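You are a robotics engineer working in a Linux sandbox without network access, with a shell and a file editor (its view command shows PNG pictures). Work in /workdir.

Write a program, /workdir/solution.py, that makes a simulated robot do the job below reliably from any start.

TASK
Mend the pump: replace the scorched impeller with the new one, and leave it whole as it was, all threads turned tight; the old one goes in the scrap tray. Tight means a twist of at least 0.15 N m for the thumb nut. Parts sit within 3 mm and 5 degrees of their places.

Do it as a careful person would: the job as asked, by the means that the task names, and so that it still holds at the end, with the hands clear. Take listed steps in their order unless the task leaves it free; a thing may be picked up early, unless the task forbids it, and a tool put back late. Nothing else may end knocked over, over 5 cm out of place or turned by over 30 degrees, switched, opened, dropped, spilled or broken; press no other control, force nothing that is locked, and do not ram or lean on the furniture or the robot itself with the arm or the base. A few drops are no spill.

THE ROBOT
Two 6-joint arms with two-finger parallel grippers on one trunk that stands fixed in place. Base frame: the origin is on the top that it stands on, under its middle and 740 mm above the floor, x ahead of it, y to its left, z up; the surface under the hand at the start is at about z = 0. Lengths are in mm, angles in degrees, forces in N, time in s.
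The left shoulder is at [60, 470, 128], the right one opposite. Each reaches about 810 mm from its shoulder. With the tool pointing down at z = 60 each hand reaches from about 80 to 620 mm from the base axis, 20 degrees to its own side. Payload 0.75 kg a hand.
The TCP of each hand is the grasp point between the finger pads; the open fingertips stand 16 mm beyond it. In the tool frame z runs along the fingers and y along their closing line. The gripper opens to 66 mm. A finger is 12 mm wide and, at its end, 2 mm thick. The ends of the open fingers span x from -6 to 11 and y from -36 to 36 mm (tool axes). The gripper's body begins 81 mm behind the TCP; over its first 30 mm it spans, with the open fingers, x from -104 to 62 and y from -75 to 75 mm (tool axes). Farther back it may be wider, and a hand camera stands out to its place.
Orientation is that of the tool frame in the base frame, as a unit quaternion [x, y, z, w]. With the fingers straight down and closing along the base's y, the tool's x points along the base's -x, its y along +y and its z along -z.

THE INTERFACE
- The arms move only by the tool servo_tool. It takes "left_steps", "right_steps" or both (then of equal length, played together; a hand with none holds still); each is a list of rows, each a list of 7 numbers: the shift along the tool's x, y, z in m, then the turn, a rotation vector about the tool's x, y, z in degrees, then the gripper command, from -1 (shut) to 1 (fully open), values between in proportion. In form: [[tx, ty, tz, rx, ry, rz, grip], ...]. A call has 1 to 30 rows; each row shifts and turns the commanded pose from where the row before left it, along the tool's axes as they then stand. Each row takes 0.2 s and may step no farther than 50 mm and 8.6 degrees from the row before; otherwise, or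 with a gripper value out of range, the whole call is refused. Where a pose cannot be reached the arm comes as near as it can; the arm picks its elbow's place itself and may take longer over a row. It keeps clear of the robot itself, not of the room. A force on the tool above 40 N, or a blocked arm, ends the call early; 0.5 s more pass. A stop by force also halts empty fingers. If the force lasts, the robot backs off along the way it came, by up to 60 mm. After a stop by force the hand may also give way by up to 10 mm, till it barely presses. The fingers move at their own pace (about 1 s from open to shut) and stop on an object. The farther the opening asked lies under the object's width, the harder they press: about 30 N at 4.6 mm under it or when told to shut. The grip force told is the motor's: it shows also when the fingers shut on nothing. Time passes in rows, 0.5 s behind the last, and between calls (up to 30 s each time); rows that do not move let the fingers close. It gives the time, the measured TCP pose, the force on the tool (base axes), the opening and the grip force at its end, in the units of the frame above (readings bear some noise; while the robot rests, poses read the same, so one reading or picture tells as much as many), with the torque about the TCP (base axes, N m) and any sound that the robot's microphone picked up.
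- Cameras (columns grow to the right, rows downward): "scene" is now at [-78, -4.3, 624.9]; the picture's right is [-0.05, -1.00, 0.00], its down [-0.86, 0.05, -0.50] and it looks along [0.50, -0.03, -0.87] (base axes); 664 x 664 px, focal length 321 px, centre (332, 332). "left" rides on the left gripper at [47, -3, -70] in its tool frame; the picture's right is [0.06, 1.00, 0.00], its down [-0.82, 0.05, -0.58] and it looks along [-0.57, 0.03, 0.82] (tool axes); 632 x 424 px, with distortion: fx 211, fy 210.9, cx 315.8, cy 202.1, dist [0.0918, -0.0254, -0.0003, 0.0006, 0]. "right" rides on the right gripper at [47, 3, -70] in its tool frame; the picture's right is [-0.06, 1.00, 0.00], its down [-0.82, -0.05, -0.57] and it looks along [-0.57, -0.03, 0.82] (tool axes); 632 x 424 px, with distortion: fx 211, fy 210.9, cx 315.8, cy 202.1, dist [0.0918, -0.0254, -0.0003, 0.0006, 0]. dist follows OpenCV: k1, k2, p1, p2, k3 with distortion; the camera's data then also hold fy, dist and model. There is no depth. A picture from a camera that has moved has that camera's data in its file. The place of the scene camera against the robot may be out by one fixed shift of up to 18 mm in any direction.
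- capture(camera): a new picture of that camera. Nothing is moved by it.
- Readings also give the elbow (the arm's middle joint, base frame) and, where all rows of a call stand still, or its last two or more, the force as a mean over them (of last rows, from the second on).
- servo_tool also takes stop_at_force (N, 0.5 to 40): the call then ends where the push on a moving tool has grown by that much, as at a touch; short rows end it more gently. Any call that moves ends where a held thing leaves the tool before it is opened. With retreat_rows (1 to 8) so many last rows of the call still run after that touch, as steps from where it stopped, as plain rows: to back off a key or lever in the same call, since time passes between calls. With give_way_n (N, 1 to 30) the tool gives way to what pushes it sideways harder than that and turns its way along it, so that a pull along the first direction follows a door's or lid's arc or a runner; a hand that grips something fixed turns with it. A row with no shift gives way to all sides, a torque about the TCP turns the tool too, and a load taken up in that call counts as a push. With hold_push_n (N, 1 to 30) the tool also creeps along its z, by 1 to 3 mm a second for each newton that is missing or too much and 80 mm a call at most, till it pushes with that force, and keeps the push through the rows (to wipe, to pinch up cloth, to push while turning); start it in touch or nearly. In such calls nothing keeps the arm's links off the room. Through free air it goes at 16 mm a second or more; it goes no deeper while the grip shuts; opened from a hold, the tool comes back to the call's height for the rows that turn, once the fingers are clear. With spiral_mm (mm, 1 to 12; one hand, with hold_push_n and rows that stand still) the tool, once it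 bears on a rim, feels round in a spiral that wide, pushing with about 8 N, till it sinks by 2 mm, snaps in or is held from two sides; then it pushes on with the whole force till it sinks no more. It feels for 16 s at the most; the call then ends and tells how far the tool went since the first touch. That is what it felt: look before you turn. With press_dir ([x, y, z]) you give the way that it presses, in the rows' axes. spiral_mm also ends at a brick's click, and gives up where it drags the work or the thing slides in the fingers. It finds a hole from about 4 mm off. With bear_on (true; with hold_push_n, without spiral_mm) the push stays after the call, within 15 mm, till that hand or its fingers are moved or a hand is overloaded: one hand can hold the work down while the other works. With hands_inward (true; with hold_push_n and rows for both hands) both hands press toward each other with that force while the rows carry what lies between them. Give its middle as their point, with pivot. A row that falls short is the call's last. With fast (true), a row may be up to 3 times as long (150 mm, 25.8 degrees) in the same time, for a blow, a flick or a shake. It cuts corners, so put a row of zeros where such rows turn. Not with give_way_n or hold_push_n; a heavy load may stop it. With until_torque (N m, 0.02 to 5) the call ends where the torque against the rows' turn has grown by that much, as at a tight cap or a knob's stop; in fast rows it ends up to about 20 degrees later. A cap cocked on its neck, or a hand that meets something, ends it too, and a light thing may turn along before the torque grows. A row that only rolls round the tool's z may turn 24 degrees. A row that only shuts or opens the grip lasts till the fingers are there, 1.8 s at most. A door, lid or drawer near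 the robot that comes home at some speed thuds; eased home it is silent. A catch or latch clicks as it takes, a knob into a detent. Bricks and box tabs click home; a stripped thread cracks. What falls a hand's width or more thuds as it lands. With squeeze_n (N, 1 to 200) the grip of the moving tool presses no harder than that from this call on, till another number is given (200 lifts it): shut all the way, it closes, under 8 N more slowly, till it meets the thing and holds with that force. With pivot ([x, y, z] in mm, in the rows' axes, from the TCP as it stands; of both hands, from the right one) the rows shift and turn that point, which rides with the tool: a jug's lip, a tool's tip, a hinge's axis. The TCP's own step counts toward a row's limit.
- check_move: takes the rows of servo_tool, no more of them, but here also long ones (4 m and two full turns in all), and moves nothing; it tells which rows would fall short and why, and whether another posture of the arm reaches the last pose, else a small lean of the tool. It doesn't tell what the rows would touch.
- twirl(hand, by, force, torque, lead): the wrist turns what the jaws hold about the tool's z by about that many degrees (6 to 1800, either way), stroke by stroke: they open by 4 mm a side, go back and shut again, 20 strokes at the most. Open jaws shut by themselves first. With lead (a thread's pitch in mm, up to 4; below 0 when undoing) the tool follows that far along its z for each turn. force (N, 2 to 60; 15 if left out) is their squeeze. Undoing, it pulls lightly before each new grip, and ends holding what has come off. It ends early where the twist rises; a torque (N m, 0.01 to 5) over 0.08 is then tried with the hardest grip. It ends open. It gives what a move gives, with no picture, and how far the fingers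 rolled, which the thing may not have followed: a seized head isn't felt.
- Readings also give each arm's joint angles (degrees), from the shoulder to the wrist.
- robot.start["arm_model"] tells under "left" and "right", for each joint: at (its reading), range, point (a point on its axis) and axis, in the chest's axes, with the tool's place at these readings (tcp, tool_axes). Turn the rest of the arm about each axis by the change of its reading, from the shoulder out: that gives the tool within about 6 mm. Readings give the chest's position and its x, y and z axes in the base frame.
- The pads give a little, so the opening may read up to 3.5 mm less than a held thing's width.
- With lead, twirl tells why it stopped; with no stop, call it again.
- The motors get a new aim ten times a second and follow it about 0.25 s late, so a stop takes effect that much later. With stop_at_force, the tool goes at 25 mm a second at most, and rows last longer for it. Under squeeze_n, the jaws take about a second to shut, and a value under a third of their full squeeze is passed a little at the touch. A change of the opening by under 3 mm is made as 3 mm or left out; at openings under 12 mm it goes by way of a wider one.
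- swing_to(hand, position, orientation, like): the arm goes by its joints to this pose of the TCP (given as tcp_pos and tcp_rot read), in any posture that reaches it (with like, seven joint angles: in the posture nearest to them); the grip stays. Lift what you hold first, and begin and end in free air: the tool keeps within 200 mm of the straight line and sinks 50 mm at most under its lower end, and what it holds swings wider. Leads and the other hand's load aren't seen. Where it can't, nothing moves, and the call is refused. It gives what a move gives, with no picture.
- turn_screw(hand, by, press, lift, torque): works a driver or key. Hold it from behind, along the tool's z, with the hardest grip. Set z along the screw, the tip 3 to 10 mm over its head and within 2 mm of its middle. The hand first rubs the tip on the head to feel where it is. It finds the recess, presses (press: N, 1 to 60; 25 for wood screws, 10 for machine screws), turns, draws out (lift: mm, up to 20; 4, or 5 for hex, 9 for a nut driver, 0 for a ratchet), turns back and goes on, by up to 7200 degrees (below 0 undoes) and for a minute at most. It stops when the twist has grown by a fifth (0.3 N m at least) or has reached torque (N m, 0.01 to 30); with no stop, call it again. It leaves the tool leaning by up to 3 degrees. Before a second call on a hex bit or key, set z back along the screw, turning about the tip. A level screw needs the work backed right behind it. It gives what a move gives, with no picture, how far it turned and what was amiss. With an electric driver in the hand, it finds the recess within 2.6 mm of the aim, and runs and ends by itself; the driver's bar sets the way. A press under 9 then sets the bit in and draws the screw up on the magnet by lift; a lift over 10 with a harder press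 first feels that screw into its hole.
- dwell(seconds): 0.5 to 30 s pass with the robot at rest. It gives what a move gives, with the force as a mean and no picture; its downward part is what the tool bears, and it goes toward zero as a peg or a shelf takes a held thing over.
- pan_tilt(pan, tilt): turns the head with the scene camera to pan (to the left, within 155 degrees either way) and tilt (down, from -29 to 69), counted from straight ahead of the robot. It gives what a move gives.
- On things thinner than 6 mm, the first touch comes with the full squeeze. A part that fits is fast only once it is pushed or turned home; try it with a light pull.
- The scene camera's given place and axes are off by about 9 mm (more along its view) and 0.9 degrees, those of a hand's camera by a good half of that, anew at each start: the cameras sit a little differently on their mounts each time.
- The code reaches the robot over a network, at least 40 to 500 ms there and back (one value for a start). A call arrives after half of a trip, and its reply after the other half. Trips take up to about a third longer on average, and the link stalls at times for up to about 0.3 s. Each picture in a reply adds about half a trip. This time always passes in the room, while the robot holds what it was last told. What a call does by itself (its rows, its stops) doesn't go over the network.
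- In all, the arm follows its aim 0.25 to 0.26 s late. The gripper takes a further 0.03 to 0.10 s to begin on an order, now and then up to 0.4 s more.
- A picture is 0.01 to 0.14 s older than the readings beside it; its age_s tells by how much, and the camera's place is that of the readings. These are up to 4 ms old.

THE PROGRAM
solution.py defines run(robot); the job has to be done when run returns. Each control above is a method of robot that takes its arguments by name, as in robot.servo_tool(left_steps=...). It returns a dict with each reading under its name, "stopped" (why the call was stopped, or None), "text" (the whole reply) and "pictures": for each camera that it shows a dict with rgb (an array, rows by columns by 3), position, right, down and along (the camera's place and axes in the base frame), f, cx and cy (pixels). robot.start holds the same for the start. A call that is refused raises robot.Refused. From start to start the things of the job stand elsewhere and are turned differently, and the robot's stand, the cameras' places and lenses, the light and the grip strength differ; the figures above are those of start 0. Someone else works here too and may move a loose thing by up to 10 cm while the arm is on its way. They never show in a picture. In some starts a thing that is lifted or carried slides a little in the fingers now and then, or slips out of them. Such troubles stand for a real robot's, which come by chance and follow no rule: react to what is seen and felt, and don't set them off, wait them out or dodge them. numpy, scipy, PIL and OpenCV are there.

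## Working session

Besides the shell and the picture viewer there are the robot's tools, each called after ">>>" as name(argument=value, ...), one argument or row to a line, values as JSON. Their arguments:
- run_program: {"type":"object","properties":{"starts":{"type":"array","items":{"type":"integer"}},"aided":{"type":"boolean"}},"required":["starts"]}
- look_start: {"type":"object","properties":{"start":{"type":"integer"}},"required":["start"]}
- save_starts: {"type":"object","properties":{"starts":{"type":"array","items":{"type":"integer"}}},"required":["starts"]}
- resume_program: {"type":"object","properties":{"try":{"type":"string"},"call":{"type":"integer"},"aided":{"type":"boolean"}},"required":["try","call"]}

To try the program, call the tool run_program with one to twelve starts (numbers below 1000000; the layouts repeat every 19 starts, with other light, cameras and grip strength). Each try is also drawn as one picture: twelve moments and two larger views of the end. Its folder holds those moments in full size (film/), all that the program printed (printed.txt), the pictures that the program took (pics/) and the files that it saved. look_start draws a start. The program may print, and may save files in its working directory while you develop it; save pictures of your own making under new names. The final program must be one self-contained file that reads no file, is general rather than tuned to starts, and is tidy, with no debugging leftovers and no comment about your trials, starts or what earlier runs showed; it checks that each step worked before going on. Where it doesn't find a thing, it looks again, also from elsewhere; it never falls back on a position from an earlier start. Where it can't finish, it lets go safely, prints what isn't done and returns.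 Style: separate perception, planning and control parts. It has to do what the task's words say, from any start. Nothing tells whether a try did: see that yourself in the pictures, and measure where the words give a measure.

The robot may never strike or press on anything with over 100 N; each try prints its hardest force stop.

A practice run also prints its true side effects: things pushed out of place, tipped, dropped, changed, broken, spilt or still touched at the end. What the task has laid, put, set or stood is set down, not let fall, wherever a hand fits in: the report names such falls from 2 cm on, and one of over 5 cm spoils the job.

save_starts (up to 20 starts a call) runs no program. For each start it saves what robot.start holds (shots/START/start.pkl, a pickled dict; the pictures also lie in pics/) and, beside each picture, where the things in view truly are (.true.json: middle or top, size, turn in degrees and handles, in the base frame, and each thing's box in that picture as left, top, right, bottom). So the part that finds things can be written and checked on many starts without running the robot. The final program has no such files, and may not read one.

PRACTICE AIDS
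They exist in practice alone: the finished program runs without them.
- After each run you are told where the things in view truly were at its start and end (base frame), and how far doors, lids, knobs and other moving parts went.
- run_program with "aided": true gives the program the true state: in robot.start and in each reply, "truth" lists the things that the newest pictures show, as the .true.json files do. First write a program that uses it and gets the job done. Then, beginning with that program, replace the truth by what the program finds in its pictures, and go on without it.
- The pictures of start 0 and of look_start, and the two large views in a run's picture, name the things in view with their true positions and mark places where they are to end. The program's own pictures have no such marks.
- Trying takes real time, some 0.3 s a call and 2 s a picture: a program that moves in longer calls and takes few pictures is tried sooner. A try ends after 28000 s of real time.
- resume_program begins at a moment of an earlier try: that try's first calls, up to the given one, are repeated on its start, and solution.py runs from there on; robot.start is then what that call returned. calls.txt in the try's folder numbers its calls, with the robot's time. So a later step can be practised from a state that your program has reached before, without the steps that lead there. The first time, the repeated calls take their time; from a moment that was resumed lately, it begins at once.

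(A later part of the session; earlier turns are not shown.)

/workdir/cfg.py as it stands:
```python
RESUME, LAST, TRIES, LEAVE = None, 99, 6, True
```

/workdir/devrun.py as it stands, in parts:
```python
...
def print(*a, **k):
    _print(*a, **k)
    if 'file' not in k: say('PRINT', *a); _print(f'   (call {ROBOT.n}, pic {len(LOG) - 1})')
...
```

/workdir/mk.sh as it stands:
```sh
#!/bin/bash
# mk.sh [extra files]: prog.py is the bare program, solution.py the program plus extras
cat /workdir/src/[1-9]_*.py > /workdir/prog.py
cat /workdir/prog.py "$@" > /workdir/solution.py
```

```bash
cd /workdir; cat src/3_perception.py
```

```text
# ====================================================================================== perception

MAT_TINT = np.array([.75, 1, .89])      # the mat's colour in white light
COLOURS = {
    'green': lambda r, g, b: (r < .88 * g) & (b < 1.03 * g) & (g > 20),
    'blue': lambda r, g, b: (b > 1.25 * g) & (b > 1.6 * r) & (b > 30),
    'red': lambda r, g, b: (r > 1.35 * g) & (b > .82 * g) & (r > 30),
    'brown': lambda r, g, b: (r > 1.33 * g) & (r < 2.2 * g) & (b > .55 * g) & (b < .84 * g) & (r > 25),
    'brass': lambda r, g, b: (r > .98 * g) & (r < 1.45 * g) & (b < np.where(g > 200, .72, .57) * g) & (r > 25),
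    'white': lambda r, g, b: (abs(b - g) < .12 * g) & (abs(r - g) < .11 * g) & (g > 100),
    'dark': lambda r, g, b: (r < 45) & (g < 45) & (b < 45),
}


def balanced(image):
    """The picture without its colour cast, which the mat gives away."""
    pixels = image[::4, ::4].reshape(-1, 3)
    r, g, b = pixels.T
    mat = pixels[(r < .85 * g) & (b < 1.03 * g) & (g > 30)]
    if len(mat) < 200:
        return image
    return image * (MAT_TINT / np.median(mat / mat[:, 1:2], 0)).astype(np.float32)


class View:
    """A picture with its lens, the camera's pose, and a mask of the pixels to leave out."""

    def __init__(self, picture):
        self.image = balanced(cv2.GaussianBlur(picture['rgb'].astype(np.float32), (0, 0), .6))
        self.focal = np.array([picture['f'], picture.get('fy', picture['f'])])
        self.centre = np.array([picture['cx'], picture['cy']])
        self.dist = np.array(picture.get('dist', np.zeros(5)), float)
        axes = np.column_stack([picture['right'], picture['down'], picture['along']])
        self.pose = make(Rotation.from_matrix(axes).as_matrix(), picture['position'])
        self.hidden = np.zeros(self.image.shape[:2], np.uint8)
        self._edge_maps = None

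    @property
    def eye(self):
        return self.pose[:3, 3]

    def depth(self, points):
        return (np.asarray(points) - self.eye) @ self.pose[:3, 2]

    def project(self, points):
        p = apply(inv(self.pose), points)
        x, y = np.clip(p[..., :2].T / np.maximum(p[..., 2], 1), -1.9, 1.9)
        k1, k2, p1, p2, k3 = self.dist
        r2 = x * x + y * y
        s = np.minimum(r2, 3.2)
        k = 1 + s * (k1 + s * (k2 + s * k3))
        u = x * k + 2 * p1 * x * y + p2 * (r2 + 2 * x * x)
        v = y * k + p1 * (r2 + 2 * y * y) + 2 * p2 * x * y
        return np.stack([u, v], -1) * self.focal + self.centre

    def rays(self, pixels):
        K = np.array([[self.focal[0], 0, self.centre[0]], [0, self.focal[1], self.centre[1]], [0, 0, 1]])
        xy = cv2.undistortPoints(np.asarray(pixels, float).reshape(-1, 1, 2), K, self.dist)[:, 0]
        return unit(np.column_stack([xy, np.ones(len(xy))])) @ self.pose[:3, :3].T

    def on_level(self, pixels, z):
        """Where the pixels' rays meet the level z."""
        rays = self.rays(pixels)
        return self.eye + rays * ((z - self.eye[2]) / np.minimum(rays[:, 2], -.05))[:, None]

    def shows(self, pixels, margin=3):
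        size = np.array(self.hidden.shape[::-1])
        inside = ((pixels > margin) & (pixels < size - 1 - margin)).all(1)
        u, v = np.where(inside[:, None], np.rint(pixels), 0).astype(int).T
        return inside & (self.hidden[v, u] == 0)

    def sample(self, pixels):
        u, v = np.moveaxis(np.asarray(pixels, np.float32), -1, 0).copy()
        return cv2.remap(self.image, u, v, cv2.INTER_LINEAR, borderMode=cv2.BORDER_REPLICATE)

    def mask(self, colour):
        return (COLOURS[colour](*np.moveaxis(self.image, -1, 0)) & (self.hidden == 0)).astype(np.uint8)

    def _hide(self, polygon):
        polygon = [np.rint(polygon).astype(np.int32)]
        cv2.fillPoly(self.hidden, polygon, 1)
        cv2.polylines(self.hidden, polygon, True, 1, 4)

    def hide(self, shape, T):
        for hull in shape.hulls:
            self._hide(cv2.convexHull(self.project(apply(T, hull)).astype(np.float32))[:, 0])

    def hide_fingers(self, tool, gap):
        for corners in finger_shape(gap).hulls:
            p = self.project(apply(tool, corners))
            self._hide([*p[:3], p[2] + 600 * unit(p[3] - p[2]), p[0] + 600 * unit(p[4] - p[0])])

    def edge_maps(self, bins=8):
        """For each direction, how clearly an edge with that normal passes near each pixel."""
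        if self._edge_maps is None:
            gx, gy = (cv2.Sobel(self.image, cv2.CV_32F, *d, scale=1 / 8) for d in ((1, 0), (0, 1)))
            xx, yy, xy = (gx * gx).sum(2), (gy * gy).sum(2), (gx * gy).sum(2)
            strength, angle = (xx + yy) / (xx + yy + 100), np.arctan2(2 * xy, xx - yy)
            self._edge_maps = []
            for k in range(bins):
                m = strength * np.maximum(np.cos(angle - 2 * np.pi * k / bins), 0) ** 2
                m = cv2.dilate(m.astype(np.float32), np.ones((2, 2), np.uint8))
                m = cv2.GaussianBlur(m, (0, 0), 1)
                self._edge_maps.append(m - .7 * cv2.blur(m, (15, 15)))
        return self._edge_maps


class Fit(NamedTuple):
    pose: np.ndarray
    share: float    # of the model's edge points that lie on edges of the picture
    count: int

    def holds(self, share, count=12):
        return self.share >= share and self.count >= count


def best_of(fits):
    return max(fits, key=lambda fit: fit.share * fit.count / (fit.count + 10), default=Fit(None, 0, 0))


def outline(view, shape, T):
    """The shape's edge points that the view shows, with their pixels and their normals there."""
    points, tangents = shape.edges(apply(inv(T), view.eye))
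    pixels = view.project(apply(T, points))
    along = view.project(apply(T, points + .1 * tangents)) - pixels
    keep = view.shows(pixels) & (np.hypot(*along.T) > .02) & (view.depth(apply(T, points)) > 10)
    return points[keep], pixels[keep], unit(along[keep])[:, ::-1] * [-1, 1]


def edges_near(view, pixels, normals, reach, count=3, floor=5.):
    """Offsets and strengths of the sharpest changes of colour along each normal."""
    s = np.arange(-reach - 1, reach + 1.01, .5)
    line = pixels[:, None] + s[None, :, None] * normals[:, None]
    along = (normals[:, ::-1] * [1, -1])[:, None]
    strip = sum(view.sample(line + k * along) for k in (-1, 0, 1)) / 3
    slope = np.linalg.norm(strip[:, 2:] - strip[:, :-2], axis=2)
    before, here, after = slope[:, :-2], slope[:, 1:-1], slope[:, 2:]
    peaks = np.where((here >= before) & (here > after) & (here > floor), here, 0)
    offsets = s[2:-2] + .25 * (before - after) / np.minimum(before - 2 * here + after, -1e-6)
    best = np.argsort(-peaks, 1)[:, :count]
    strengths = np.take_along_axis(peaks, best, 1)
    return np.where(strengths > 0, np.take_along_axis(offsets, best, 1), 1e3), strengths


def fit_edges(sights, T, centre, spread, reaches=(5, 3, 2, 1.5), prior=None):
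    """Moves pose T till the edges of each (view, shape) lie on those of the picture.

    spread tells how far off the prior (T if left out) may be: sideways, in height, tilt and yaw.
    reaches tells how many pixels around each edge are searched, round by round.
    """
    prior = T if prior is None else prior
    side, height, tilt, yaw = spread
    stiffness = 1 / np.r_[side, side, height, np.radians([tilt, tilt, yaw])] ** 2
    for reach in reaches:
        seen = [(view, *outline(view, shape, T)) for view, shape in sights]
        seen = [sight for sight in seen if len(sight[1])]
        if sum(len(sight[1]) for sight in seen) < 8:
            return Fit(T, 0, 0)
        pixels, normals = (np.vstack([sight[k] for sight in seen]) for k in (2, 3))
        offsets, strengths = map(np.vstack, zip(*[edges_near(v, p, n, reach) for v, _, p, n in seen]))

        def across(pose):
            moved = np.vstack([view.project(apply(pose, points)) for view, points, *_ in seen])
            return ((moved - pixels) * normals).sum(1)

        J = np.column_stack([across(nudged(T, d, centre)) / d.sum() for d in np.diag([.05] * 3 + [1e-3] * 3)])
        for width in np.geomspace(reach * .6, max(.45, reach * .15), 6):
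            gaps = offsets - across(T)[:, None]
            scores = strengths / (strengths + 15) / (1 + (gaps / width) ** 2) ** 2
            chosen = np.arange(len(gaps)), scores.argmax(1)
            miss, weight = gaps[chosen], scores[chosen] / width ** 2
            back = inv(T) @ prior
            pull = np.r_[apply(back, centre) - centre, rotvec(back[:3, :3])]
            step = np.linalg.solve(J.T @ (J * weight[:, None]) + np.diag(stiffness),
                                   J.T @ (weight * miss) + stiffness * pull)
            T = nudged(T, step, centre)
    hits = abs(miss) < .8
    return Fit(T, float(hits.mean()), int(hits.sum()))


def slide(view, shape, poses, centre, radius, keep=4):
    """Slides each pose's outline over the picture by up to radius pixels; gives the best poses."""
    maps = [np.pad(m, radius) for m in view.edge_maps()]
    size, found = 2 * radius + 1, []
    for T in poses:
        _, pixels, normals = outline(view, shape, T)
        if len(pixels) < 8:
            continue
        bins = np.rint(np.arctan2(normals[:, 1], normals[:, 0]) / np.pi * len(maps)).astype(int) % len(maps)
        score = sum(maps[k][v:v + size, u:u + size] for (u, v), k in zip(np.rint(pixels).astype(int), bins))
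        dv, du = np.unravel_index(score.argmax(), score.shape)
        middle = apply(T, centre)
        ray = view.rays(view.project(middle) + [du - radius, dv - radius])[0]
        moved = view.eye + ray * view.depth(middle) / view.depth(view.eye + ray)
        found.append((score.max() / (len(pixels) + 10), shifted(T, moved - middle)))
    return [T for _, T in sorted(found, key=lambda item: -item[0])[:keep]]


def along_sight(view, T, centre, distances):
    ray = unit(apply(T, centre) - view.eye)
    return [shifted(T, ray * d) for d in distances]


def colour_places(view, part, least=.2):
    """Poses for the part, upright on the mat, wherever a patch of its colour has a likely size."""
    mask = cv2.morphologyEx(view.mask(part.colour), cv2.MORPH_CLOSE, np.ones((3, 3), np.uint8))
    places = []
    for contour in cv2.findContours(mask, cv2.RETR_EXTERNAL, cv2.CHAIN_APPROX_NONE)[0]:
        if len(contour) < 8:
            continue
        rim = view.on_level(contour[:, 0], MAT_Z + part.middle)[:, :2].astype(np.float32)
        middle, (length, width), yaw = cv2.minAreaRect(rim)
        if length < width:
            length, width, yaw = width, length, yaw + 90
        if least < cv2.contourArea(rim) / part.area < 3 and length < 4 * min(width, part.radius):
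            places.append(at(*middle, MAT_Z, yaw))
    return places


def find_mat(view):
    """The pose and the half sizes of the green mat; its x axis points away from the robot."""
    contours = cv2.findContours(view.mask('green'), cv2.RETR_EXTERNAL, cv2.CHAIN_APPROX_NONE)[0]
    if not contours:
        return None
    rim = view.on_level(max(contours, key=cv2.contourArea)[:, 0], MAT_Z)
    middle, size, yaw = cv2.minAreaRect(rim[:, :2].astype(np.float32))
    quarters = round(yaw / 90)
    half = np.roll(size, quarters) / 2
    return (at(*middle, MAT_Z, yaw - 90 * quarters), half) if half.min() > 100 else None


def find_pump(view, shape, is_on_mat):
    """The whole pump in a picture from afar, found by its white housing."""
    fits = []
    for place in colour_places(view, HOUSING):
        top = view.on_level(view.project(apply(place, HOUSING.centre)), HOUSING_SEAT[2, 3] + HOUSING.middle)[0]
        if is_on_mat(top):
            turns = [at(*top[:2], 0, yaw) for yaw in range(0, 360, 10)]
            fits += [fit_edges([(view, shape)], T, MOTOR_CENTRE, (10, 10, 1, 10), (3, 2, 1.5))
                     for T in slide(view, shape, turns, MOTOR_CENTRE, 12, keep=6)]
    return best_of(fits)


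def find_pump_near(view, shape, pose):
    """The pump, whole or not, in a picture from afar, up to two hands' widths from a pose."""
    turns = [pose @ at(x, y, 0, yaw) for x in (-60, 60) for y in (-60, 60) for yaw in range(-48, 49, 8)]
    return best_of(fit_edges([(view, shape)], T, MOTOR_CENTRE, (10, 10, 1, 10), (3, 2, 1.5))
                   for T in slide(view, shape, [pose, *turns], MOTOR_CENTRE, 40, keep=10))


def track_pump(view, shape, pose, leeway=0):
    """The pump near a known pose. With leeway, it is searched for that many pixels around."""
    if not leeway:
        return fit_edges([(view, shape)], pose, MOTOR_CENTRE, (3, 3, .8, 1.5), (6, 4, 2, 1.5))
    turns = [T @ at(yaw=yaw) for T in along_sight(view, pose, MOTOR_CENTRE, range(-24, 25, 8))
             for yaw in (-9, -4.5, 0, 4.5, 9)]
    return best_of(fit_edges([(view, shape)], T, MOTOR_CENTRE, (30, 30, 10, 20), (6, 4, 2, 1.5))
                   for T in slide(view, shape, turns, MOTOR_CENTRE, leeway))


def track_part(view, part, pose, spread, leeway=0):
    """A part near a known pose. With leeway, it is also searched for that many pixels around."""
    seeds = [pose]
    if leeway:
        seeds += slide(view, part.shape, along_sight(view, pose, part.centre, (-6, 0, 6)), part.centre, leeway, 2)
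    return best_of(fit_edges([(view, part.shape)], T, part.centre, spread) for T in seeds)


def levelled(view, part, fit):
    """The fit made upright, unless the part clearly leans."""
    if fit.count and tilt_of(fit.pose) < part.plumb:
        return track_part(view, part, part.stood(fit.pose), (5, 5, .3, 5))
    return fit


def fallen_poses(view, part, place):
    """The ways in which the part may lie on the mat after a fall, in the line of sight to the place."""
    pixel, poses = view.project(apply(place, part.centre)), []
    for (tilt, spin), yaw in itertools.product(part.falls, range(0, 360, 15)):
        T = part.laid(at(yaw=yaw) @ pitched(tilt) @ at(yaw=spin))
        middle = apply(T, part.centre)
        poses.append(shifted(T, view.on_level(pixel, middle[2])[0] - middle))
    return poses


def find_part(view, part, place):
    """A part near a place, however it lies. It is taken to stand upright unless another pose fits clearly better."""
    def best_fit(poses, tilt, keep):
        return best_of(fit_edges([(view, part.shape)], T, part.centre, (10, 10, tilt, 15), (6, 5, 4, 3, 2, 1.5))
                       for T in slide(view, part.shape, poses, part.centre, 30, keep))

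    places = along_sight(view, place, part.centre, (-6, 2, 10))
    best = best_fit([T @ at(yaw=yaw) for T in places for yaw in range(0, part.symmetry, 6)], 1, 6)
    if best.count and not best.holds(.82):
        turns = [at(yaw=yaw_of(inv(place) @ best.pose) + yaw) for yaw in (-12, -6, 0, 6, 12)]
        leans = np.vstack([circle(np.radians(angle), n) for angle, n in ((3, 4), (8, 6), (16, 8), (28, 10))])
        leaning = best_fit([nudged(T @ turn, np.r_[0, 0, 0, lean], part.centre)
                            for T in places[:2] for turn in turns for lean in leans], 12, 6)
        if leaning.count and leaning.count > best.count * (1 + tilt_of(leaning.pose) / 100):
            best = leaning
    if not best.holds(.92):
        fallen = best_fit(fallen_poses(view, part, place), 8, 16)
        if fallen.count * fallen.share > 1.15 * best.count * best.share:
            best = fallen
    return levelled(view, part, best)


def colour_share(view, part, pose):
    """How much of the part's outline, as far as it is in sight, is filled with its colour."""
    inside = np.zeros_like(view.hidden)
    for hull in part.shape.hulls:
        cv2.fillConvexPoly(inside, cv2.convexHull(np.rint(view.project(apply(pose, hull))).astype(np.int32)), 1)
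    inside &= view.hidden == 0
    return (inside & view.mask(part.colour)).sum() / max(inside.sum(), 1)


def clutter(view):
    """Points of the mat's level where the picture shows something other than mat or a dark arm."""
    free = cv2.dilate(view.mask('dark'), np.ones((5, 5), np.uint8)) | view.mask('green')
    return view.on_level(np.argwhere(free == 0)[:, ::-1], MAT_Z)[:, :2]


def find_fingers(sights):
    """Where the fingers truly are, in the frame of the tool as read; sights are (view, gap)."""
    sights = [(view, finger_shape(gap)) for view, gap in sights]
    (view, shape), tips, told = sights[-1], np.array([0, 0, 10.]), np.eye(4)
    seeds = slide(view, shape, along_sight(view, told, tips, range(-16, 21, 2)), tips, 35)
    return best_of(fit_edges(sights, T, view.eye, (6, 6, .4, .4), (4, 3, 2), told) for T in seeds)
```

```bash
cd /workdir; cat src/4_control.py src/5_planning.py
```

```text
# ========================================================================================= control

class Arm:
    """The kinematics of one arm, for its six joints that move. Joint angles are in radians."""

    MOVING = [0, 1, 3, 4, 5, 6]

    def __init__(self, start, side):
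        model, chest = start['arm_model'][side], np.array(start['chest position'])
        self.side = side
        self.home = np.radians(model['at'])[self.MOVING]
        self.limits = np.radians(model['range'])[self.MOVING]
        self.points = np.array(model['point'])[self.MOVING] + chest
        self.axes = unit(np.array(model['axis'])[self.MOVING])
        self.span = np.linalg.norm(np.diff(self.points[[1, 2, 4]], axis=0), axis=1).sum()
        self.tool = make(Rotation.from_matrix(np.transpose(model['tool_axes'])).as_matrix(), model['tcp'] + chest)

    def forward(self, q):
        """The tool's pose and its Jacobian."""
        T, axes, points = np.eye(4), [], []
        for axis, point, angle in zip(self.axes, self.points, q - self.home):
            axes.append(T[:3, :3] @ axis)
            points.append(apply(T, point))
            R = rot(axis * angle)
            T = T @ make(R, point - R @ point)
        T = T @ self.tool
        return T, np.vstack([np.cross(axes, T[:3, 3] - points).T, np.transpose(axes)])

    def pose(self, q):
        return self.forward(q)[0]

    def _miss(self, q, T):
        pose, J = self.forward(q)
        return np.r_[T[:3, 3] - pose[:3, 3], rotvec(T[:3, :3] @ pose[:3, :3].T)], J

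    def inverse(self, T, q):
        """The joint angles near q that come closest to pose T."""
        weight = np.array([1, 1, 1, 200, 200, 200.])
        for _ in range(30):
            miss, J = self._miss(q, T)
            J = J * weight[:, None]
            step = np.linalg.solve(J.T @ J + np.eye(6), J.T @ (miss * weight))
            q = q + step * .3 / max(.3, abs(step).max())
            if abs(step).max() < 1e-6:
                break
        return q

    def solve(self, T):
        """Joint angles for T in the usual posture, and how many degrees the joints have to spare."""
        q = self.inverse(T, self.home)
        q[5] = (q[5] + np.pi) % (2 * np.pi) - np.pi
        spare = np.degrees(np.minimum(q - self.limits[:, 0], self.limits[:, 1] - q))
        return q, spare if abs(offset(self.pose(q), T)).max() < .5 else np.full(6, -1.)

    def measured(self, reply):
        """The joint angles, sharpened by the finer reading of the tool's pose."""
        q = np.radians(reply[self.side + '_joint angles'])[self.MOVING]
        T = make(Rotation.from_quat(reply[self.side + '_tcp_rot']).as_matrix(), reply[self.side + '_tcp_pos'])
        miss, J = self._miss(q, T)
        weight = 1 / np.array([.05, .05, .05, 6e-4, 6e-4, 6e-4]) ** 2
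        return q + np.linalg.solve(J.T @ (J * weight[:, None]) + np.eye(6) / 6e-4 ** 2, J.T @ (weight * miss))


class Hand:
    """Moves one hand, and makes up for its soft, sticking joints and for the errors of its readings.

    read is the tool's pose as the motors tell it and aim the pose commanded; pose is where the
    fingers truly are, as last corrected by sight.
    """

    SLACK = np.radians([.18, 1., .42, .13, .18, .15])      # each joint trails its aim by this much
    SAG = np.radians([0, -.65, .2, 0, -.1, 0])             # and needs this lead to bear the arm
    JITTER = np.radians([.08, .15, .18, .1, .13, .12])     # and ends a move this far off
    JOINT_SETS = [np.array(s, bool) for s in itertools.product((0, 1), repeat=6)][1:]
    OPEN = 66.

    def __init__(self, robot, side):
        self.robot, self.side, self.arm = robot, side, Arm(robot.start, side)
        self.outward = 1 if side == 'left' else -1
        self.load = self.hold = None        # the thing in the fingers and its pose in the tool's frame
        self._note(robot.start)
        self.aim, self.bias, self.gap_order = self.read, self.SAG, self.OPEN
        self.mount = inv(self.read) @ View(robot.start['pictures'][side]).pose
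        self.shift, self.turn = np.zeros(3), np.eye(3)
        self.calibrated = self.parked = False

    @property
    def pose(self):
        return make(self.turn @ self.read[:3, :3], self.read[:3, 3] + self.shift)

    @property
    def load_pose(self):
        return self.pose @ self.hold

    def _as_read(self, T):
        return make(self.turn.T @ T[:3, :3], T[:3, 3] - self.shift)

    def correct(self, pose):
        """Takes this to be where the tool truly is."""
        self.shift, self.turn = pose[:3, 3] - self.read[:3, 3], pose[:3, :3] @ self.read[:3, :3].T

    def spare(self, T):
        """How many degrees each joint has to spare at pose T; below zero if T is out of reach."""
        return self.arm.solve(self._as_read(T))[1]

    def reaches(self, *poses):
        return all(self.spare(T).min() > 6 for T in poses)

    def roll_to(self, T):
        """By how many degrees the wrist has to roll to get to pose T."""
        return abs(np.degrees(self.arm.solve(self._as_read(T))[0][5] - self.q[5]))

    def look(self, hide_fingers=True):
        view = View(self.robot.capture(camera=self.side)['pictures'][self.side])
        view.pose = self.pose @ self.mount
        if hide_fingers:
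            view.hide_fingers(self.pose, self.gap)
        return view

    def calibrate(self):
        """Finds how the camera sits against the fingers, from pictures of them at three gaps."""
        sights = []
        for gap in (14, 40, self.OPEN):
            self.grip(gap)
            view = self.look(hide_fingers=False)
            view.pose = self.mount
            sights.append((view, self.gap))
        fingers = find_fingers(sights)
        self.calibrated = fingers.holds(.6)
        if self.calibrated:
            self.mount = inv(fingers.pose) @ self.mount

    def _note(self, reply):
        self.q = self.arm.measured(reply)
        self.read = self.arm.pose(self.q)
        self.gap = reply[self.side + '_finger_gap']
        self.force = np.array(reply[self.side + '_wrist_force'])
        self.twist = reply[self.side + '_torque'][2]
        self.heard = ' '.join(line for line in reply['text'].split('\n') if line.startswith('heard'))

    def _send(self, rows, **options):
        """Plays rows of (shift, turn, gap) in the tool's axes. Gives False if a stop ended them."""
        self.parked = False
        for first in range(0, len(rows), 30):
            steps, aim = [], self.aim
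            for shift, turn, gap in rows[first:first + 30]:
                steps.append([float(x) for x in (*np.round(np.divide(shift, 1000), 4), *turn, gap / 33 - 1)])
                aim = aim @ make(rot(np.radians(turn)), shift)
            try:
                reply = self.robot.servo_tool(**{self.side + '_steps': steps}, **options)
            except self.robot.Refused as refusal:
                raise Mishap(f'a move was refused: {refusal}')
            self._note(reply)
            cut_short = reply['stopped'] or 'out of reach' in reply['text']
            self.aim, self.bias = (self.read, self.SAG) if cut_short else (aim, self.bias)
            if self.load and self.gap < self.load.part.gap - 6:
                lost, self.load = self.load, None
                lost.pose = self.pose @ self.hold
                raise Slip(lost)
            if cut_short and 'until_torque' in options:
                return False
            if cut_short:
                raise Mishap(f'the {self.side} arm was stopped: {reply["stopped"] or "out of reach"}')
        return True

    def _play(self, aims):
        rows, aim = [], self.aim
        for goal in aims:
            for T in between(aim, goal, 45, 8):
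                step = inv(aim) @ T
                shift, turn = np.round(step[:3, 3], 1), np.round(np.degrees(rotvec(step[:3, :3])), 2)
                rows.append((shift, turn, self.gap_order))
                aim = aim @ make(rot(np.radians(turn)), shift)
        self._send(rows)

    def route(self, T, step=20):
        """The poses on the straight way to T, with the wrist rolling within its range."""
        goal, spare = self.arm.solve(self._as_read(T))
        if spare.min() < 2:
            raise Mishap(f'the {self.side} arm cannot reach its goal')
        start, way = self.pose[:3, 3], T[:3, 3] - self.pose[:3, 3]
        turn = max(np.degrees(abs(goal - self.q)[[0, 3, 4, 5]].max()), np.linalg.norm(offset(self.pose, T)[3:]))
        n = int(np.ceil(max(np.linalg.norm(way) / step, turn / 7, 1)))
        return [make(self.turn @ self.arm.pose(self.q + t * (goal - self.q))[:3, :3], start + t * way)
                for t in np.arange(1, n + 1) / n]

    def follow(self, poses, free=True):
        """Runs through the poses, each joint's aim leading by its slack. free: nothing will be touched."""
        path = [self.q]
        for T in poses:
            path.append(self.arm.inverse(self._as_read(T), path[-1]))
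        aims, lead = [], np.zeros(6)
        for i in range(1, len(path)):
            ahead = path[min(i + 1, len(poses))] - path[i - 1]
            lead = np.where(abs(ahead) > 2e-4, np.sign(ahead) * self.SLACK, lead)
            if i == 1 and len(poses) > 1:
                aims.append(self.arm.pose(path[0] + self.bias + .8 * lead))
            aims.append(self.arm.pose(path[i] + self.bias + lead))
        self._play(aims)
        if free:
            self.bias = self.bias + .3 * np.clip(path[-1] - self.q, -.03, .03)

    def move(self, T, step=20, free=True):
        self.follow(self.route(T, step), free)

    def settle(self, T, tolerance, tries=10):
        """Nudges the joints that help most, till the tool is at T within the tolerance."""
        scale = np.repeat(tolerance, [2, 1, 2, 1])
        for _ in range(tries):
            if within(offset(self.pose, T), tolerance):
                break
            miss = offset(self.read, self._as_read(T)) / scale
            J = self.arm.forward(self.q)[1] * (np.repeat([1, 180 / np.pi], 3) / scale)[:, None]
            options = []
            for joints in self.JOINT_SETS:
                step = np.zeros(6)
                step[joints] = np.linalg.lstsq(J[:, joints], miss, rcond=None)[0]
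                left_over = ((miss - J @ step) ** 2).sum() + .3 * ((J * self.JITTER)[:, joints] ** 2).sum()
                options.append((left_over, step))
            step = min(options, key=lambda option: option[0])[1]
            goal = self.q + step
            self._play([self.arm.pose(goal + self.bias + .8 * np.sign(step) * self.SLACK)])
            self.bias = self.bias + .5 * np.clip(goal - self.q, -.02, .02)

    def push(self, shift, turn=(0, 0, 0)):
        """Shifts the aim and turns it about the load's foot. Gives how far the tool followed in height."""
        before, R = self.pose[2, 3], rot(np.radians(turn))
        lever = self.pose[:3, 3] - self.load_pose[:3, 3] if self.load else np.zeros(3)
        self._play([make(R @ self.aim[:3, :3], self.aim[:3, 3] + shift + R @ lever - lever)])
        return abs(self.pose[2, 3] - before)

    def relax(self):
        """Takes the aim back to where the tool is, so that it presses on nothing."""
        self._play([self.arm.pose(self.q + self.bias)])

    def roll(self, steps, **options):
        """Rolls about the tool's axis by steps of (angle, gap)."""
        done = self._send([((0, 0, 0), (0, 0, angle), gap) for angle, gap in steps], **options)
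        self.gap_order = steps[-1][1]
        return done

    def grip(self, gap):
        self.roll([(0, gap)])

    def release(self, opening):
        self.relax()
        self.load = None
        self.grip(opening)


# ======================================================================================== planning

FALLEN = 35             # a thing that leans by more has fallen over
TOUCH = 2.5             # N beyond the arm's friction


@dataclass(eq=False)
class Thing:
    """A loose thing: on its seat in the pump's frame, or else last seen at pose."""
    part: Part
    seat: np.ndarray = None
    pose: np.ndarray = None


class Block(NamedTuple):
    """An obstacle: a rectangle, widened by a radius, that reaches up to a top."""
    pose: np.ndarray
    top: float
    radius: float = 0
    half: tuple = (0, 0)

    def distances(self, points):
        out = abs(apply(inv(upright(self.pose)), points)[:, :2]) - self.half
        return np.hypot(*np.maximum(out, 0).T) + np.minimum(out.max(1), 0) - self.radius


@dataclass
class World:
    """What is known of the bench."""
    pump: np.ndarray = None
    mat: np.ndarray = None
    mat_half: np.ndarray = None
    nuts: list = field(default_factory=lambda: [Thing(NUT, seat) for seat in NUT_SEATS])
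    housing: Thing = field(default_factory=lambda: Thing(HOUSING, HOUSING_SEAT))
    old: Thing = field(default_factory=lambda: Thing(OLD_IMPELLER, IMPELLER_SEAT))
    new: Thing = field(default_factory=lambda: Thing(NEW_IMPELLER))
    tray: Thing = field(default_factory=lambda: Thing(TRAY))

    @property
    def things(self):
        return [*self.nuts, self.housing, self.old, self.new, self.tray]

    def pose_of(self, thing):
        return thing.pose if thing.seat is None else self.pump @ thing.seat

    def inset(self, point):
        """How far the point lies inside the mat."""
        return (self.mat_half - abs(apply(inv(self.mat), point)[:2])).min()

    def pump_shape(self, unsure=None):
        """The motor with all that sits on it; the edges of the unsure thing are left out."""
        shape = Shape().join(MOTOR, at())
        for thing in self.things:
            if thing.seat is not None:
                shape.join(thing.part.shape, thing.seat, edges=thing is not unsure)
        return shape

    def blocks(self, *ignored):
        blocks = [Block(self.pump, 25, half=(55, 70)), Block(self.pump @ at(y=-30), 58, half=(24, 30)),
                  Block(self.pump, 89, 36), *(Block(self.pump @ at(*stud), STUD_TOP, 9) for stud in STUDS)]
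        for thing in self.things:
            pose = self.pose_of(thing)
            if pose is None or thing in ignored:
                continue
            top = apply(pose, thing.part.hull)[:, 2].max()
            if thing.part is HOUSING:
                blocks += [Block(pose, top, 14), Block(pose, top - 29, 56),
                           Block(pose @ at(x=-50), top - 32, half=(18, 10))]
            elif thing.part is TRAY:
                blocks.append(Block(pose, top, half=(60, 48)))
            else:
                blocks.append(Block(thing.part.stood(pose), top, thing.part.radius))
        return blocks

    def landing(self, thing):
        """Where a thing comes down if it falls straight from its pose."""
        place = thing.part.stood(thing.pose)
        tops = [block.top for block in self.blocks(thing) if block.distances(place[None, :3, 3])[0] < 0]
        return at(*place[:2, 3], min(max(tops, default=MAT_Z), place[2, 3]))

    def walls(self):
        """What the hand must keep off: the robot's mast and the leaflet that leans back behind the mat."""
        return [Block(at(), 2000, 45),
                *(Block(self.mat @ at(x=self.mat_half[0] + 114 + .7 * low), top, half=(100, 900))
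                  for low, top in ((0, 60), (60, 120), (120, 2000)))]

    def within_bounds(self, point):
        """Whether a loose thing may lie here: on the mat or near it, but not behind it."""
        return self.inset(point) > -130 and apply(inv(self.mat), point)[0] < self.mat_half[0] + 10

    def in_tray(self, thing):
        return thing.pose is not None and self.tray.pose is not None and bool(
            np.all(abs(apply(inv(self.tray.pose), thing.pose[:3, 3])[:2]) < (42, 30)))


def tool_at(height, yaw):
    """The tool pointing down, with its fingertips at this height."""
    return at(z=height + TIP, yaw=yaw) @ np.diag([-1., 1, -1, 1])


def gripper_points(gap):
    """Points on the outside of the gripper, in the tool's frame."""
    points = []
    for back in range(0, 97, 8):
        width, thickness = min(6 + .38 * back, 28), min(2 + .43 * back, 27)
        points += itertools.product((-width, 0, width), np.outer((1, -1), (gap / 2, gap / 2 + thickness)).ravel(),
                                    [TIP - back])
    points += itertools.product((-25, 0, 25), np.linspace(-77, 77, 11), [-80])
    points += itertools.product((38, 50, 62), (-10, 10), [-72])
    points += itertools.product(np.linspace(-115, -45, 6), (-30, -10, 10, 30), (-100, -150))
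    return np.vstack([points, circle(45, 12) + [0, 0, -200]])


def hand_points(hand):
    points = gripper_points(hand.gap)
    if hand.load:
        points = np.vstack([points, apply(hand.hold, hand.load.part.hull)])
    return points


def clearance(points, blocks):
    return min(np.maximum(block.distances(points), points[:, 2] - block.top).min() for block in blocks)


def lift_needed(points, blocks, margin=18, floor=40):
    lifts = [floor - points[:, 2].min()]
    for block in blocks:
        over = block.distances(points) < margin + 6
        if over.any():
            lifts.append(block.top + margin - points[over, 2].min())
    return max(lifts)


def plan_way(hand, goal, blocks):
    """Poses that lead to the goal over all blocks, and no higher than that takes."""
    poses, points = [hand.pose, *hand.route(goal)], hand_points(hand)
    lowest = min(hand.pose[2, 3], goal[2, 3])
    heights = np.array([max(lowest, T[2, 3] + lift_needed(apply(T, points), blocks)) for T in poses])
    heights[[0, -1]] = np.maximum(heights[[0, -1]], [hand.pose[2, 3], goal[2, 3]])
    steps = np.arange(len(poses))
    heights = (heights - 22 * abs(steps[:, None] - steps)).max(1)
    way = [raised(T, z - T[2, 3]) for T, z in zip(poses, heights)]
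    rise = between(hand.pose, way[0], 12, 7) if heights[0] > hand.pose[2, 3] + 1 else []
    drop = between(way[-1], goal, 12, 7) if heights[-1] > goal[2, 3] + 1 else []
    return rise + way[1:] + drop


def clears_mat(tool, gap):
    """Whether the hand keeps off the mat, even if it leans a few degrees more than is known."""
    points = gripper_points(gap)
    return bool(np.all(apply(tool, points)[:, 2] > MAT_Z - 2 + .13 * (TIP - points[:, 2])))


def pick_pose(hand, world, options, points, blocks, lift, extra_costs=None):
    """Of the tool's poses, the one to take: within reach, clear of all blocks and with little roll.

    It has to be within reach when drawn back by lift, too. Gives its index, or None.
    """
    def cost(i):
        T = options[i]
        room = min(clearance(apply(backed(T, h), points), blocks + walls) for h in (0, lift))
        extra = extra_costs[i] if extra_costs else 0
        return 30 * max(0, 18 - room) + hand.roll_to(T) / 3 + 3 * max(0, 25 - hand.spare(T)[5]) + extra

    walls = world.walls()
    usable = [i for i, T in enumerate(options)
              if hand.reaches(T, backed(T, lift)) and clearance(apply(T, points), walls) > 0]
    return min(usable, key=cost, default=None)


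def hover_lift(part):
    """How far over its grip the hand stands to look at a part."""
    return part.height - part.hold + 32


def plan_grip(hand, world, thing):
    """The tool's pose in the thing's frame for gripping it, or None.

    A thing that has fallen over is gripped across its waist, as far from its top side as there is room.
    """
    part, pose = thing.part, world.pose_of(thing)
    grips = [tool_at(part.hold, yaw) for yaw in part.grips]
    if tilt_of(pose) > FALLEN:
        grips = [at(z=part.hold + 4, yaw=yaw) @ pitched(pitch) @ tool_at(-4, 0)
                 for yaw in range(0, 360, 15) for pitch in range(-180, 180, 10)]
    slopes = [abs((pose @ grip)[2, 1]) for grip in grips]
    least = min(slopes)
    grips = [grip for grip, slope in zip(grips, slopes) if slope < least + .1]
    if tilt_of(pose) > FALLEN:
        grips = [grip for grip in grips if clears_mat(part.laid(pose) @ grip, part.opening)]
    blocks = [] if thing.seat is not None else world.blocks(thing)
    best = pick_pose(hand, world, [pose @ grip for grip in grips], gripper_points(part.opening), blocks,
                     hover_lift(part), [4 * skew_of(grip) for grip in grips])
    return None if best is None else grips[best]


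def plan_put(hand, world, places, blocks):
    """Of the places for the hand's load, the one to take, or None."""
    part = hand.load.part
    best = pick_pose(hand, world, [T @ inv(hand.hold) for T in places], gripper_points(part.opening), blocks, 60)
    return None if best is None else places[best]


def plan_set_down(hand, world, spot, blocks):
    """How to put the load on a spot of the mat: upright, or as nearly so as the hand can turn it. Or None."""
    part, grip = hand.load.part, inv(hand.hold)
    for lean in np.arange(0, max(skew_of(grip), 1), 5):
        leaning = part.laid(make(rot(np.radians(lean) * unit(np.cross([0, 0, 1], grip[:3, 2]) + 1e-9)), 0), 0)
        if skew_of(grip) < FALLEN or clears_mat(spot @ leaning @ grip, part.opening):
            place = plan_put(hand, world, [T @ leaning for T in turns_of(spot, 30)], blocks)
            if place is not None:
                return place
    return None


def plan_push(part, miss, force, home):
    """The next shift and turn of a load on its way down to a seat, which it misses by this offset.

    Where it bears on a rim it is kept there lightly and drawn across the middle, till it drops in.
    """
    bears = force[2] > TOUCH
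    if miss[2] < part.entry - 5:
        sideways = .3 * beyond(force[:2], 3)
    else:
        sideways = .4 * beyond(force[:2], 5) - (unit(miss[:2]) if bears else .5 * miss[:2])
    if home:
        down = 3 if force[2] < 20 else 1.5
    elif bears:
        down = np.clip(.4 * (2.5 * TOUCH - force[2]), -2, 1.5)
    else:
        down = 1 if -1 < miss[2] - part.entry < 4 and np.hypot(*miss[:2]) > .8 else 3
    return [*sideways, -down], -.3 * beyond(miss[3:], .5)


def turns_of(pose, step):
    return [pose @ at(yaw=yaw) for yaw in range(0, 360, step)]


def ease(hand, poses):
    """How easily the hand gets to the poses of its TCP, pointing down: the least joint reserve."""
    return min(hand.spare(make(tool_at(0, 0)[:3, :3], T[:3, 3]))[:5].min() for T in poses)


def plan_parking(world, thing, hands, seen_clutter):
    """A free spot on the mat, near the pump and within easy reach of all these hands."""
    part, blocks = thing.part, world.blocks(thing)
    if part is NUT and world.housing.seat is not None:
        blocks.append(Block(plan_parking(world, world.housing, hands, seen_clutter), 0, HOUSING.radius))
    grid = np.mgrid[-world.mat_half[0]:world.mat_half[0]:10, -world.mat_half[1]:world.mat_half[1]:10]
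    spots = apply(world.mat, np.pad(grid.reshape(2, -1).T, ((0, 0), (0, 1))))
    for hand in hands:
        spots = spots[np.hypot(*(spots - hand.arm.points[0])[:, :2].T) < hand.arm.span]
    inset = np.array([world.inset(spot) for spot in spots]) - part.radius
    room = np.min([block.distances(spots) for block in blocks], 0) - part.radius
    tidy = cKDTree(np.vstack([seen_clutter, world.pump[:2, 3]])).query(spots[:, :2])[0] - part.radius
    from_pump = np.hypot(*(spots - world.pump[:3, 3])[:, :2].T)
    wishes = (inset, 40), (room, 42), (tidy, 25), (from_pump, 150)
    cost = from_pump + 20 * sum(np.maximum(0, wanted - value) for value, wanted in wishes)
    free = [at(*spots[i]) for i in np.argsort(cost) if inset[i] > 0 and room[i] > 10 and tidy[i] > 4]
    for reserve in (20, 10):
        for spot in free:
            if all(ease(hand, [raised(spot, part.hold + TIP + h) for h in (0, 70)]) > reserve for hand in hands):
                return spot
    raise Trouble(f'there is no free spot for the {part.name}')
```

```bash
cd /workdir; cat devrun.py ins.sh tr.sh; ls runs | tail -30
```

```text
# ---------------------------------------------------------------- dev harness
import pickle, glob, sys, time, traceback
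np.set_printoptions(precision=2, suppress=True, linewidth=200)
LOG, CALLS = [], []
TRACE = open('trace.txt', 'w')
class Rec:
    def __init__(s, robot): s._r = robot; s.n = 0; s.t = 0; s.start = robot.start; s.Refused = robot.Refused; s.truth = None
    def __getattr__(s, name):
        if name.startswith('_'): raise AttributeError(name)
        def f(**k):
            r = getattr(s._r, name)(**k); s.n += 1; s.t = r.get('t', s.t)
            CALLS.append((s.n, name, k, {a: b for a, b in r.items() if a not in ('pictures', 'truth')}))
            if name == 'capture':
                p = dict(r['pictures'][k['camera']]); p['rgb'] = cv2.imencode('.png', p['rgb'])[1]
                LOG.append(dict(n=s.n, cam=k['camera'], pic=p, truth=r.get('truth'), fits=[], where=where()))
                s.truth = r.get('truth')
            extra = [l for l in r['text'].split('\n') if l and not l.startswith(('left', 'right', 'chest', 'head', 't:'))]
            if name == 'servo_tool' and (extra or r['stopped']): say('REPLY', r['stopped'], extra)
            return r
        return f
ROBOT = None
def where():
    return '>'.join(f.name for f in traceback.extract_stack() if f.filename == where.__code__.co_filename and f.name not in ('where', 'f', 'run', 'attempt', 'w', '<lambda>', 'look', 'devmain'))
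def say(*a): print(f'[{ROBOT.n} t{ROBOT.t:.0f} p{len(LOG) - 1}]', *a, file=TRACE, flush=True)
def six(T): return np.r_[T[:3, 3], np.degrees(rotvec(T[:3, :3]))]
def spy(owner, name, before=None, after=None):
    g = owner[name] if isinstance(owner, dict) else getattr(owner, name)
    static = not isinstance(owner, dict) and isinstance(owner.__dict__.get(name), staticmethod)
    def w(*a, **k):
        b = before(*a, **k) if before else None
        r = g(*a, **k)
        if after: after(r, b, *a, **k)
        return r
    if isinstance(owner, dict): owner[name] = w
    else: setattr(owner, name, staticmethod(w) if static else w)
def logfit(kind, view, fit, name, ref=None, shape=None):
    if LOG and fit.pose is not None:
        LOG[-1]['fits'].append(dict(kind=kind, name=name, cam=view.pose.copy(), pose=fit.pose, ref=ref, share=fit.share, count=fit.count, pix=outline(view, shape, fit.pose)[1].astype(np.float32)))
    say('   ', kind, name, round(fit.share, 2), fit.count, '' if fit.pose is None else offset(ref, fit.pose) if ref is not None else six(fit.pose))
G = globals()
spy(G, 'track_pump', after=lambda r, b, v, s, p, leeway=0: logfit('pump', v, r, leeway, p, s))
spy(G, 'track_part', after=lambda r, b, v, part, p, *a, **k: logfit('track', v, r, part.name, p, part.shape))
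spy(G, 'find_part', after=lambda r, b, v, part, p: logfit('find', v, r, part.name, None, part.shape))
spy(G, 'find_pump', after=lambda r, b, v, s, *a: logfit('findpump', v, r, '', None, s))
spy(G, 'colour_share', after=lambda r, b, *a: say('    colour', round(r, 2)))
spy(G, 'find_fingers', after=lambda r, b, *a: say('fingers', round(r.share, 2), six(r.pose)))
spy(G, 'plan_parking', after=lambda r, b, *a: say('parking', r[:3, 3]))
def hs(h): return f'{h.side[0]} tip {apply(h.pose, [0, 0, TIP])} F{h.force} gap {h.gap}'
def lookafter(v, b, h, **k): LOG[-1].update(pose=h.pose, mount=h.mount, gap=h.gap, hold=h.hold if h.load else None, q=h.q)
spy(Hand, 'look', after=lookafter)
spy(Hand, 'settle', before=lambda h, *a, **k: ROBOT.n, after=lambda r, b, h, T, *a, **k: say('  settle', ROBOT.n - b, offset(T, h.pose), h.force))
spy(Hand, 'follow', after=lambda r, b, h, P, *a, **k: say('  follow', len(P), hs(h), 'err', offset(P[-1], h.pose)[:3], 'j', np.degrees(h.q).round()))
spy(Hand, 'push', after=lambda r, b, h, d, t=(0, 0, 0): say("  push", np.array(d), np.array(t), hs(h)))
spy(Hand, 'roll', after=lambda r, b, h, s, **k: say('  roll', len(s), s[-1], r, 'twist', h.twist, hs(h)))
spy(Repair, 'watch_nut', after=lambda r, b, *a: say('  nut height', round(r, 2)))
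spy(Bench, 'see_pump', after=lambda r, b, s, h, *a, **k: h.load and say('  load', (inv(s.world.pump) @ h.load_pose)[:3, 3], 'tilt', round(tilt_of(h.load_pose), 1)))
for n in ('engage', 'search', 'pick_up', 'park', 'set_down', 'insert', 'close_in', 'draw_off', 'recover', 'leave_on_pump', 'rest'):
    spy(Repair if n in Repair.__dict__ else Bench, n, before=lambda *a, n=n, **k: say(n.upper()))
_print = print
def print(*a, **k):
    _print(*a, **k)
    if 'file' not in k: say('PRINT', *a); _print(f'   (call {ROBOT.n}, pic {len(LOG) - 1})')
CONST = {k: v for k, v in G.items() if isinstance(v, Part)}
def freeze(v, memo):
    if isinstance(v, Rec): return ('@robot',)
    if isinstance(v, Part): return ('@const', [k for k in CONST if CONST[k] is v][0])
    if isinstance(v, list): return [freeze(x, memo) for x in v]
    if type(v).__name__ in ('Repair', 'World', 'Thing', 'Hand', 'Arm'):
        if id(v) in memo: return ('@ref', id(v))
        memo.add(id(v)); return ('@obj', type(v).__name__, id(v), {k: freeze(x, memo) for k, x in v.__dict__.items()})
    return v
def thaw(v, memo):
    if isinstance(v, list): return [thaw(x, memo) for x in v]
    if isinstance(v, tuple) and v and isinstance(v[0], str):
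        if v[0] == '@robot': return ROBOT
        if v[0] == '@const': return CONST[v[1]]
        if v[0] == '@ref': return memo[v[1]]
        if v[0] == '@obj':
            o = memo[v[2]] = object.__new__(G[v[1]]); o.__dict__.update({k: thaw(x, memo) for k, x in v[3].items()}); return o
    return v
def truth_line():
    return '; '.join(f"{t['name'][-9:]} {t['centre']} y{t['yaw']} t{t['tilt']}" for t in ROBOT.truth or [] if 'centre' in t and t['name'] not in ('pump leaflet', 'pump job board'))
def run(robot):
    global ROBOT
    ROBOT = Rec(robot); first = 0; t0 = time.time()
    if RESUME:
        first = RESUME[1]; ROBOT.n, state = pickle.load(open(glob.glob(f'/workdir/runs/{RESUME[0]}*/cp{first}.pkl')[0], 'rb')); repair = thaw(state, {})
    else: repair = Repair(ROBOT)
    try:
        for i, step in enumerate(repair.steps()[:LAST]):
            if i < first: continue
            pickle.dump((ROBOT.n, freeze(repair, set())), open(f'cp{i}.pkl', 'wb'))
            say('=====', i, step[0], truth_line()); _print(i, step[0], 'call', ROBOT.n, end=' | ')
            repair.attempt(*step[1:], tries=TRIES)
        pickle.dump((ROBOT.n, freeze(repair, set())), open(f'cp{i + 1}.pkl', 'wb'))
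        print('DONE', ROBOT.t, round(time.time() - t0))
    except Trouble as e:
        print('GIVING UP', e); say(traceback.format_exc())
    finally:
        pickle.dump(LOG, open('log.pkl', 'wb')); pickle.dump(CALLS, open('calls.pkl', 'wb'))
    if LEAVE: repair.leave()
#!/bin/bash
# compact view of insert steps: ins.sh RUN stepindex
awk -v s=$2 '/=====/{on=($5==s)} on' runs/$1/trace.txt | awk '/INSERT/{p=1} p' | grep -E 'INSERT|load|push|PRINT|REPLY' | sed -E 's/ +/ /g; s/tip \[[^]]*\]//; s/gap.*//' | awk '/load/{printf "%s ", $0; next} {sub(/^\[[^]]*\]/,""); print}' | cut -c1-200
#!/bin/bash
# tr.sh RUN from to : trace lines by call number
awk -v a=$2 -v b=$3 '{n=substr($1,2)+0; if(n>=a&&n<=b) print}' /workdir/runs/$1/trace.txt | cut -c1-${4:-170}
013_start0
014_start0
015_start0
016_start0
017_start0
018_start1
018_start2
018_start3
018_start4
019_start9
020_start0
020_start2
021_start0
021_start1
021_start18
021_start2
021_start4
021_start9
022_start20
022_start22
022_start23
022_start27
022_start28
022_start29
022_start32
022_start33
022_start34
022_start35
022_start36
022_start37
```

```bash
cd /workdir; ./mk.sh devrun.py cfg.py; python -c "import solution; print('ok')"; rm -f trace.txt
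```

```text
ok
```

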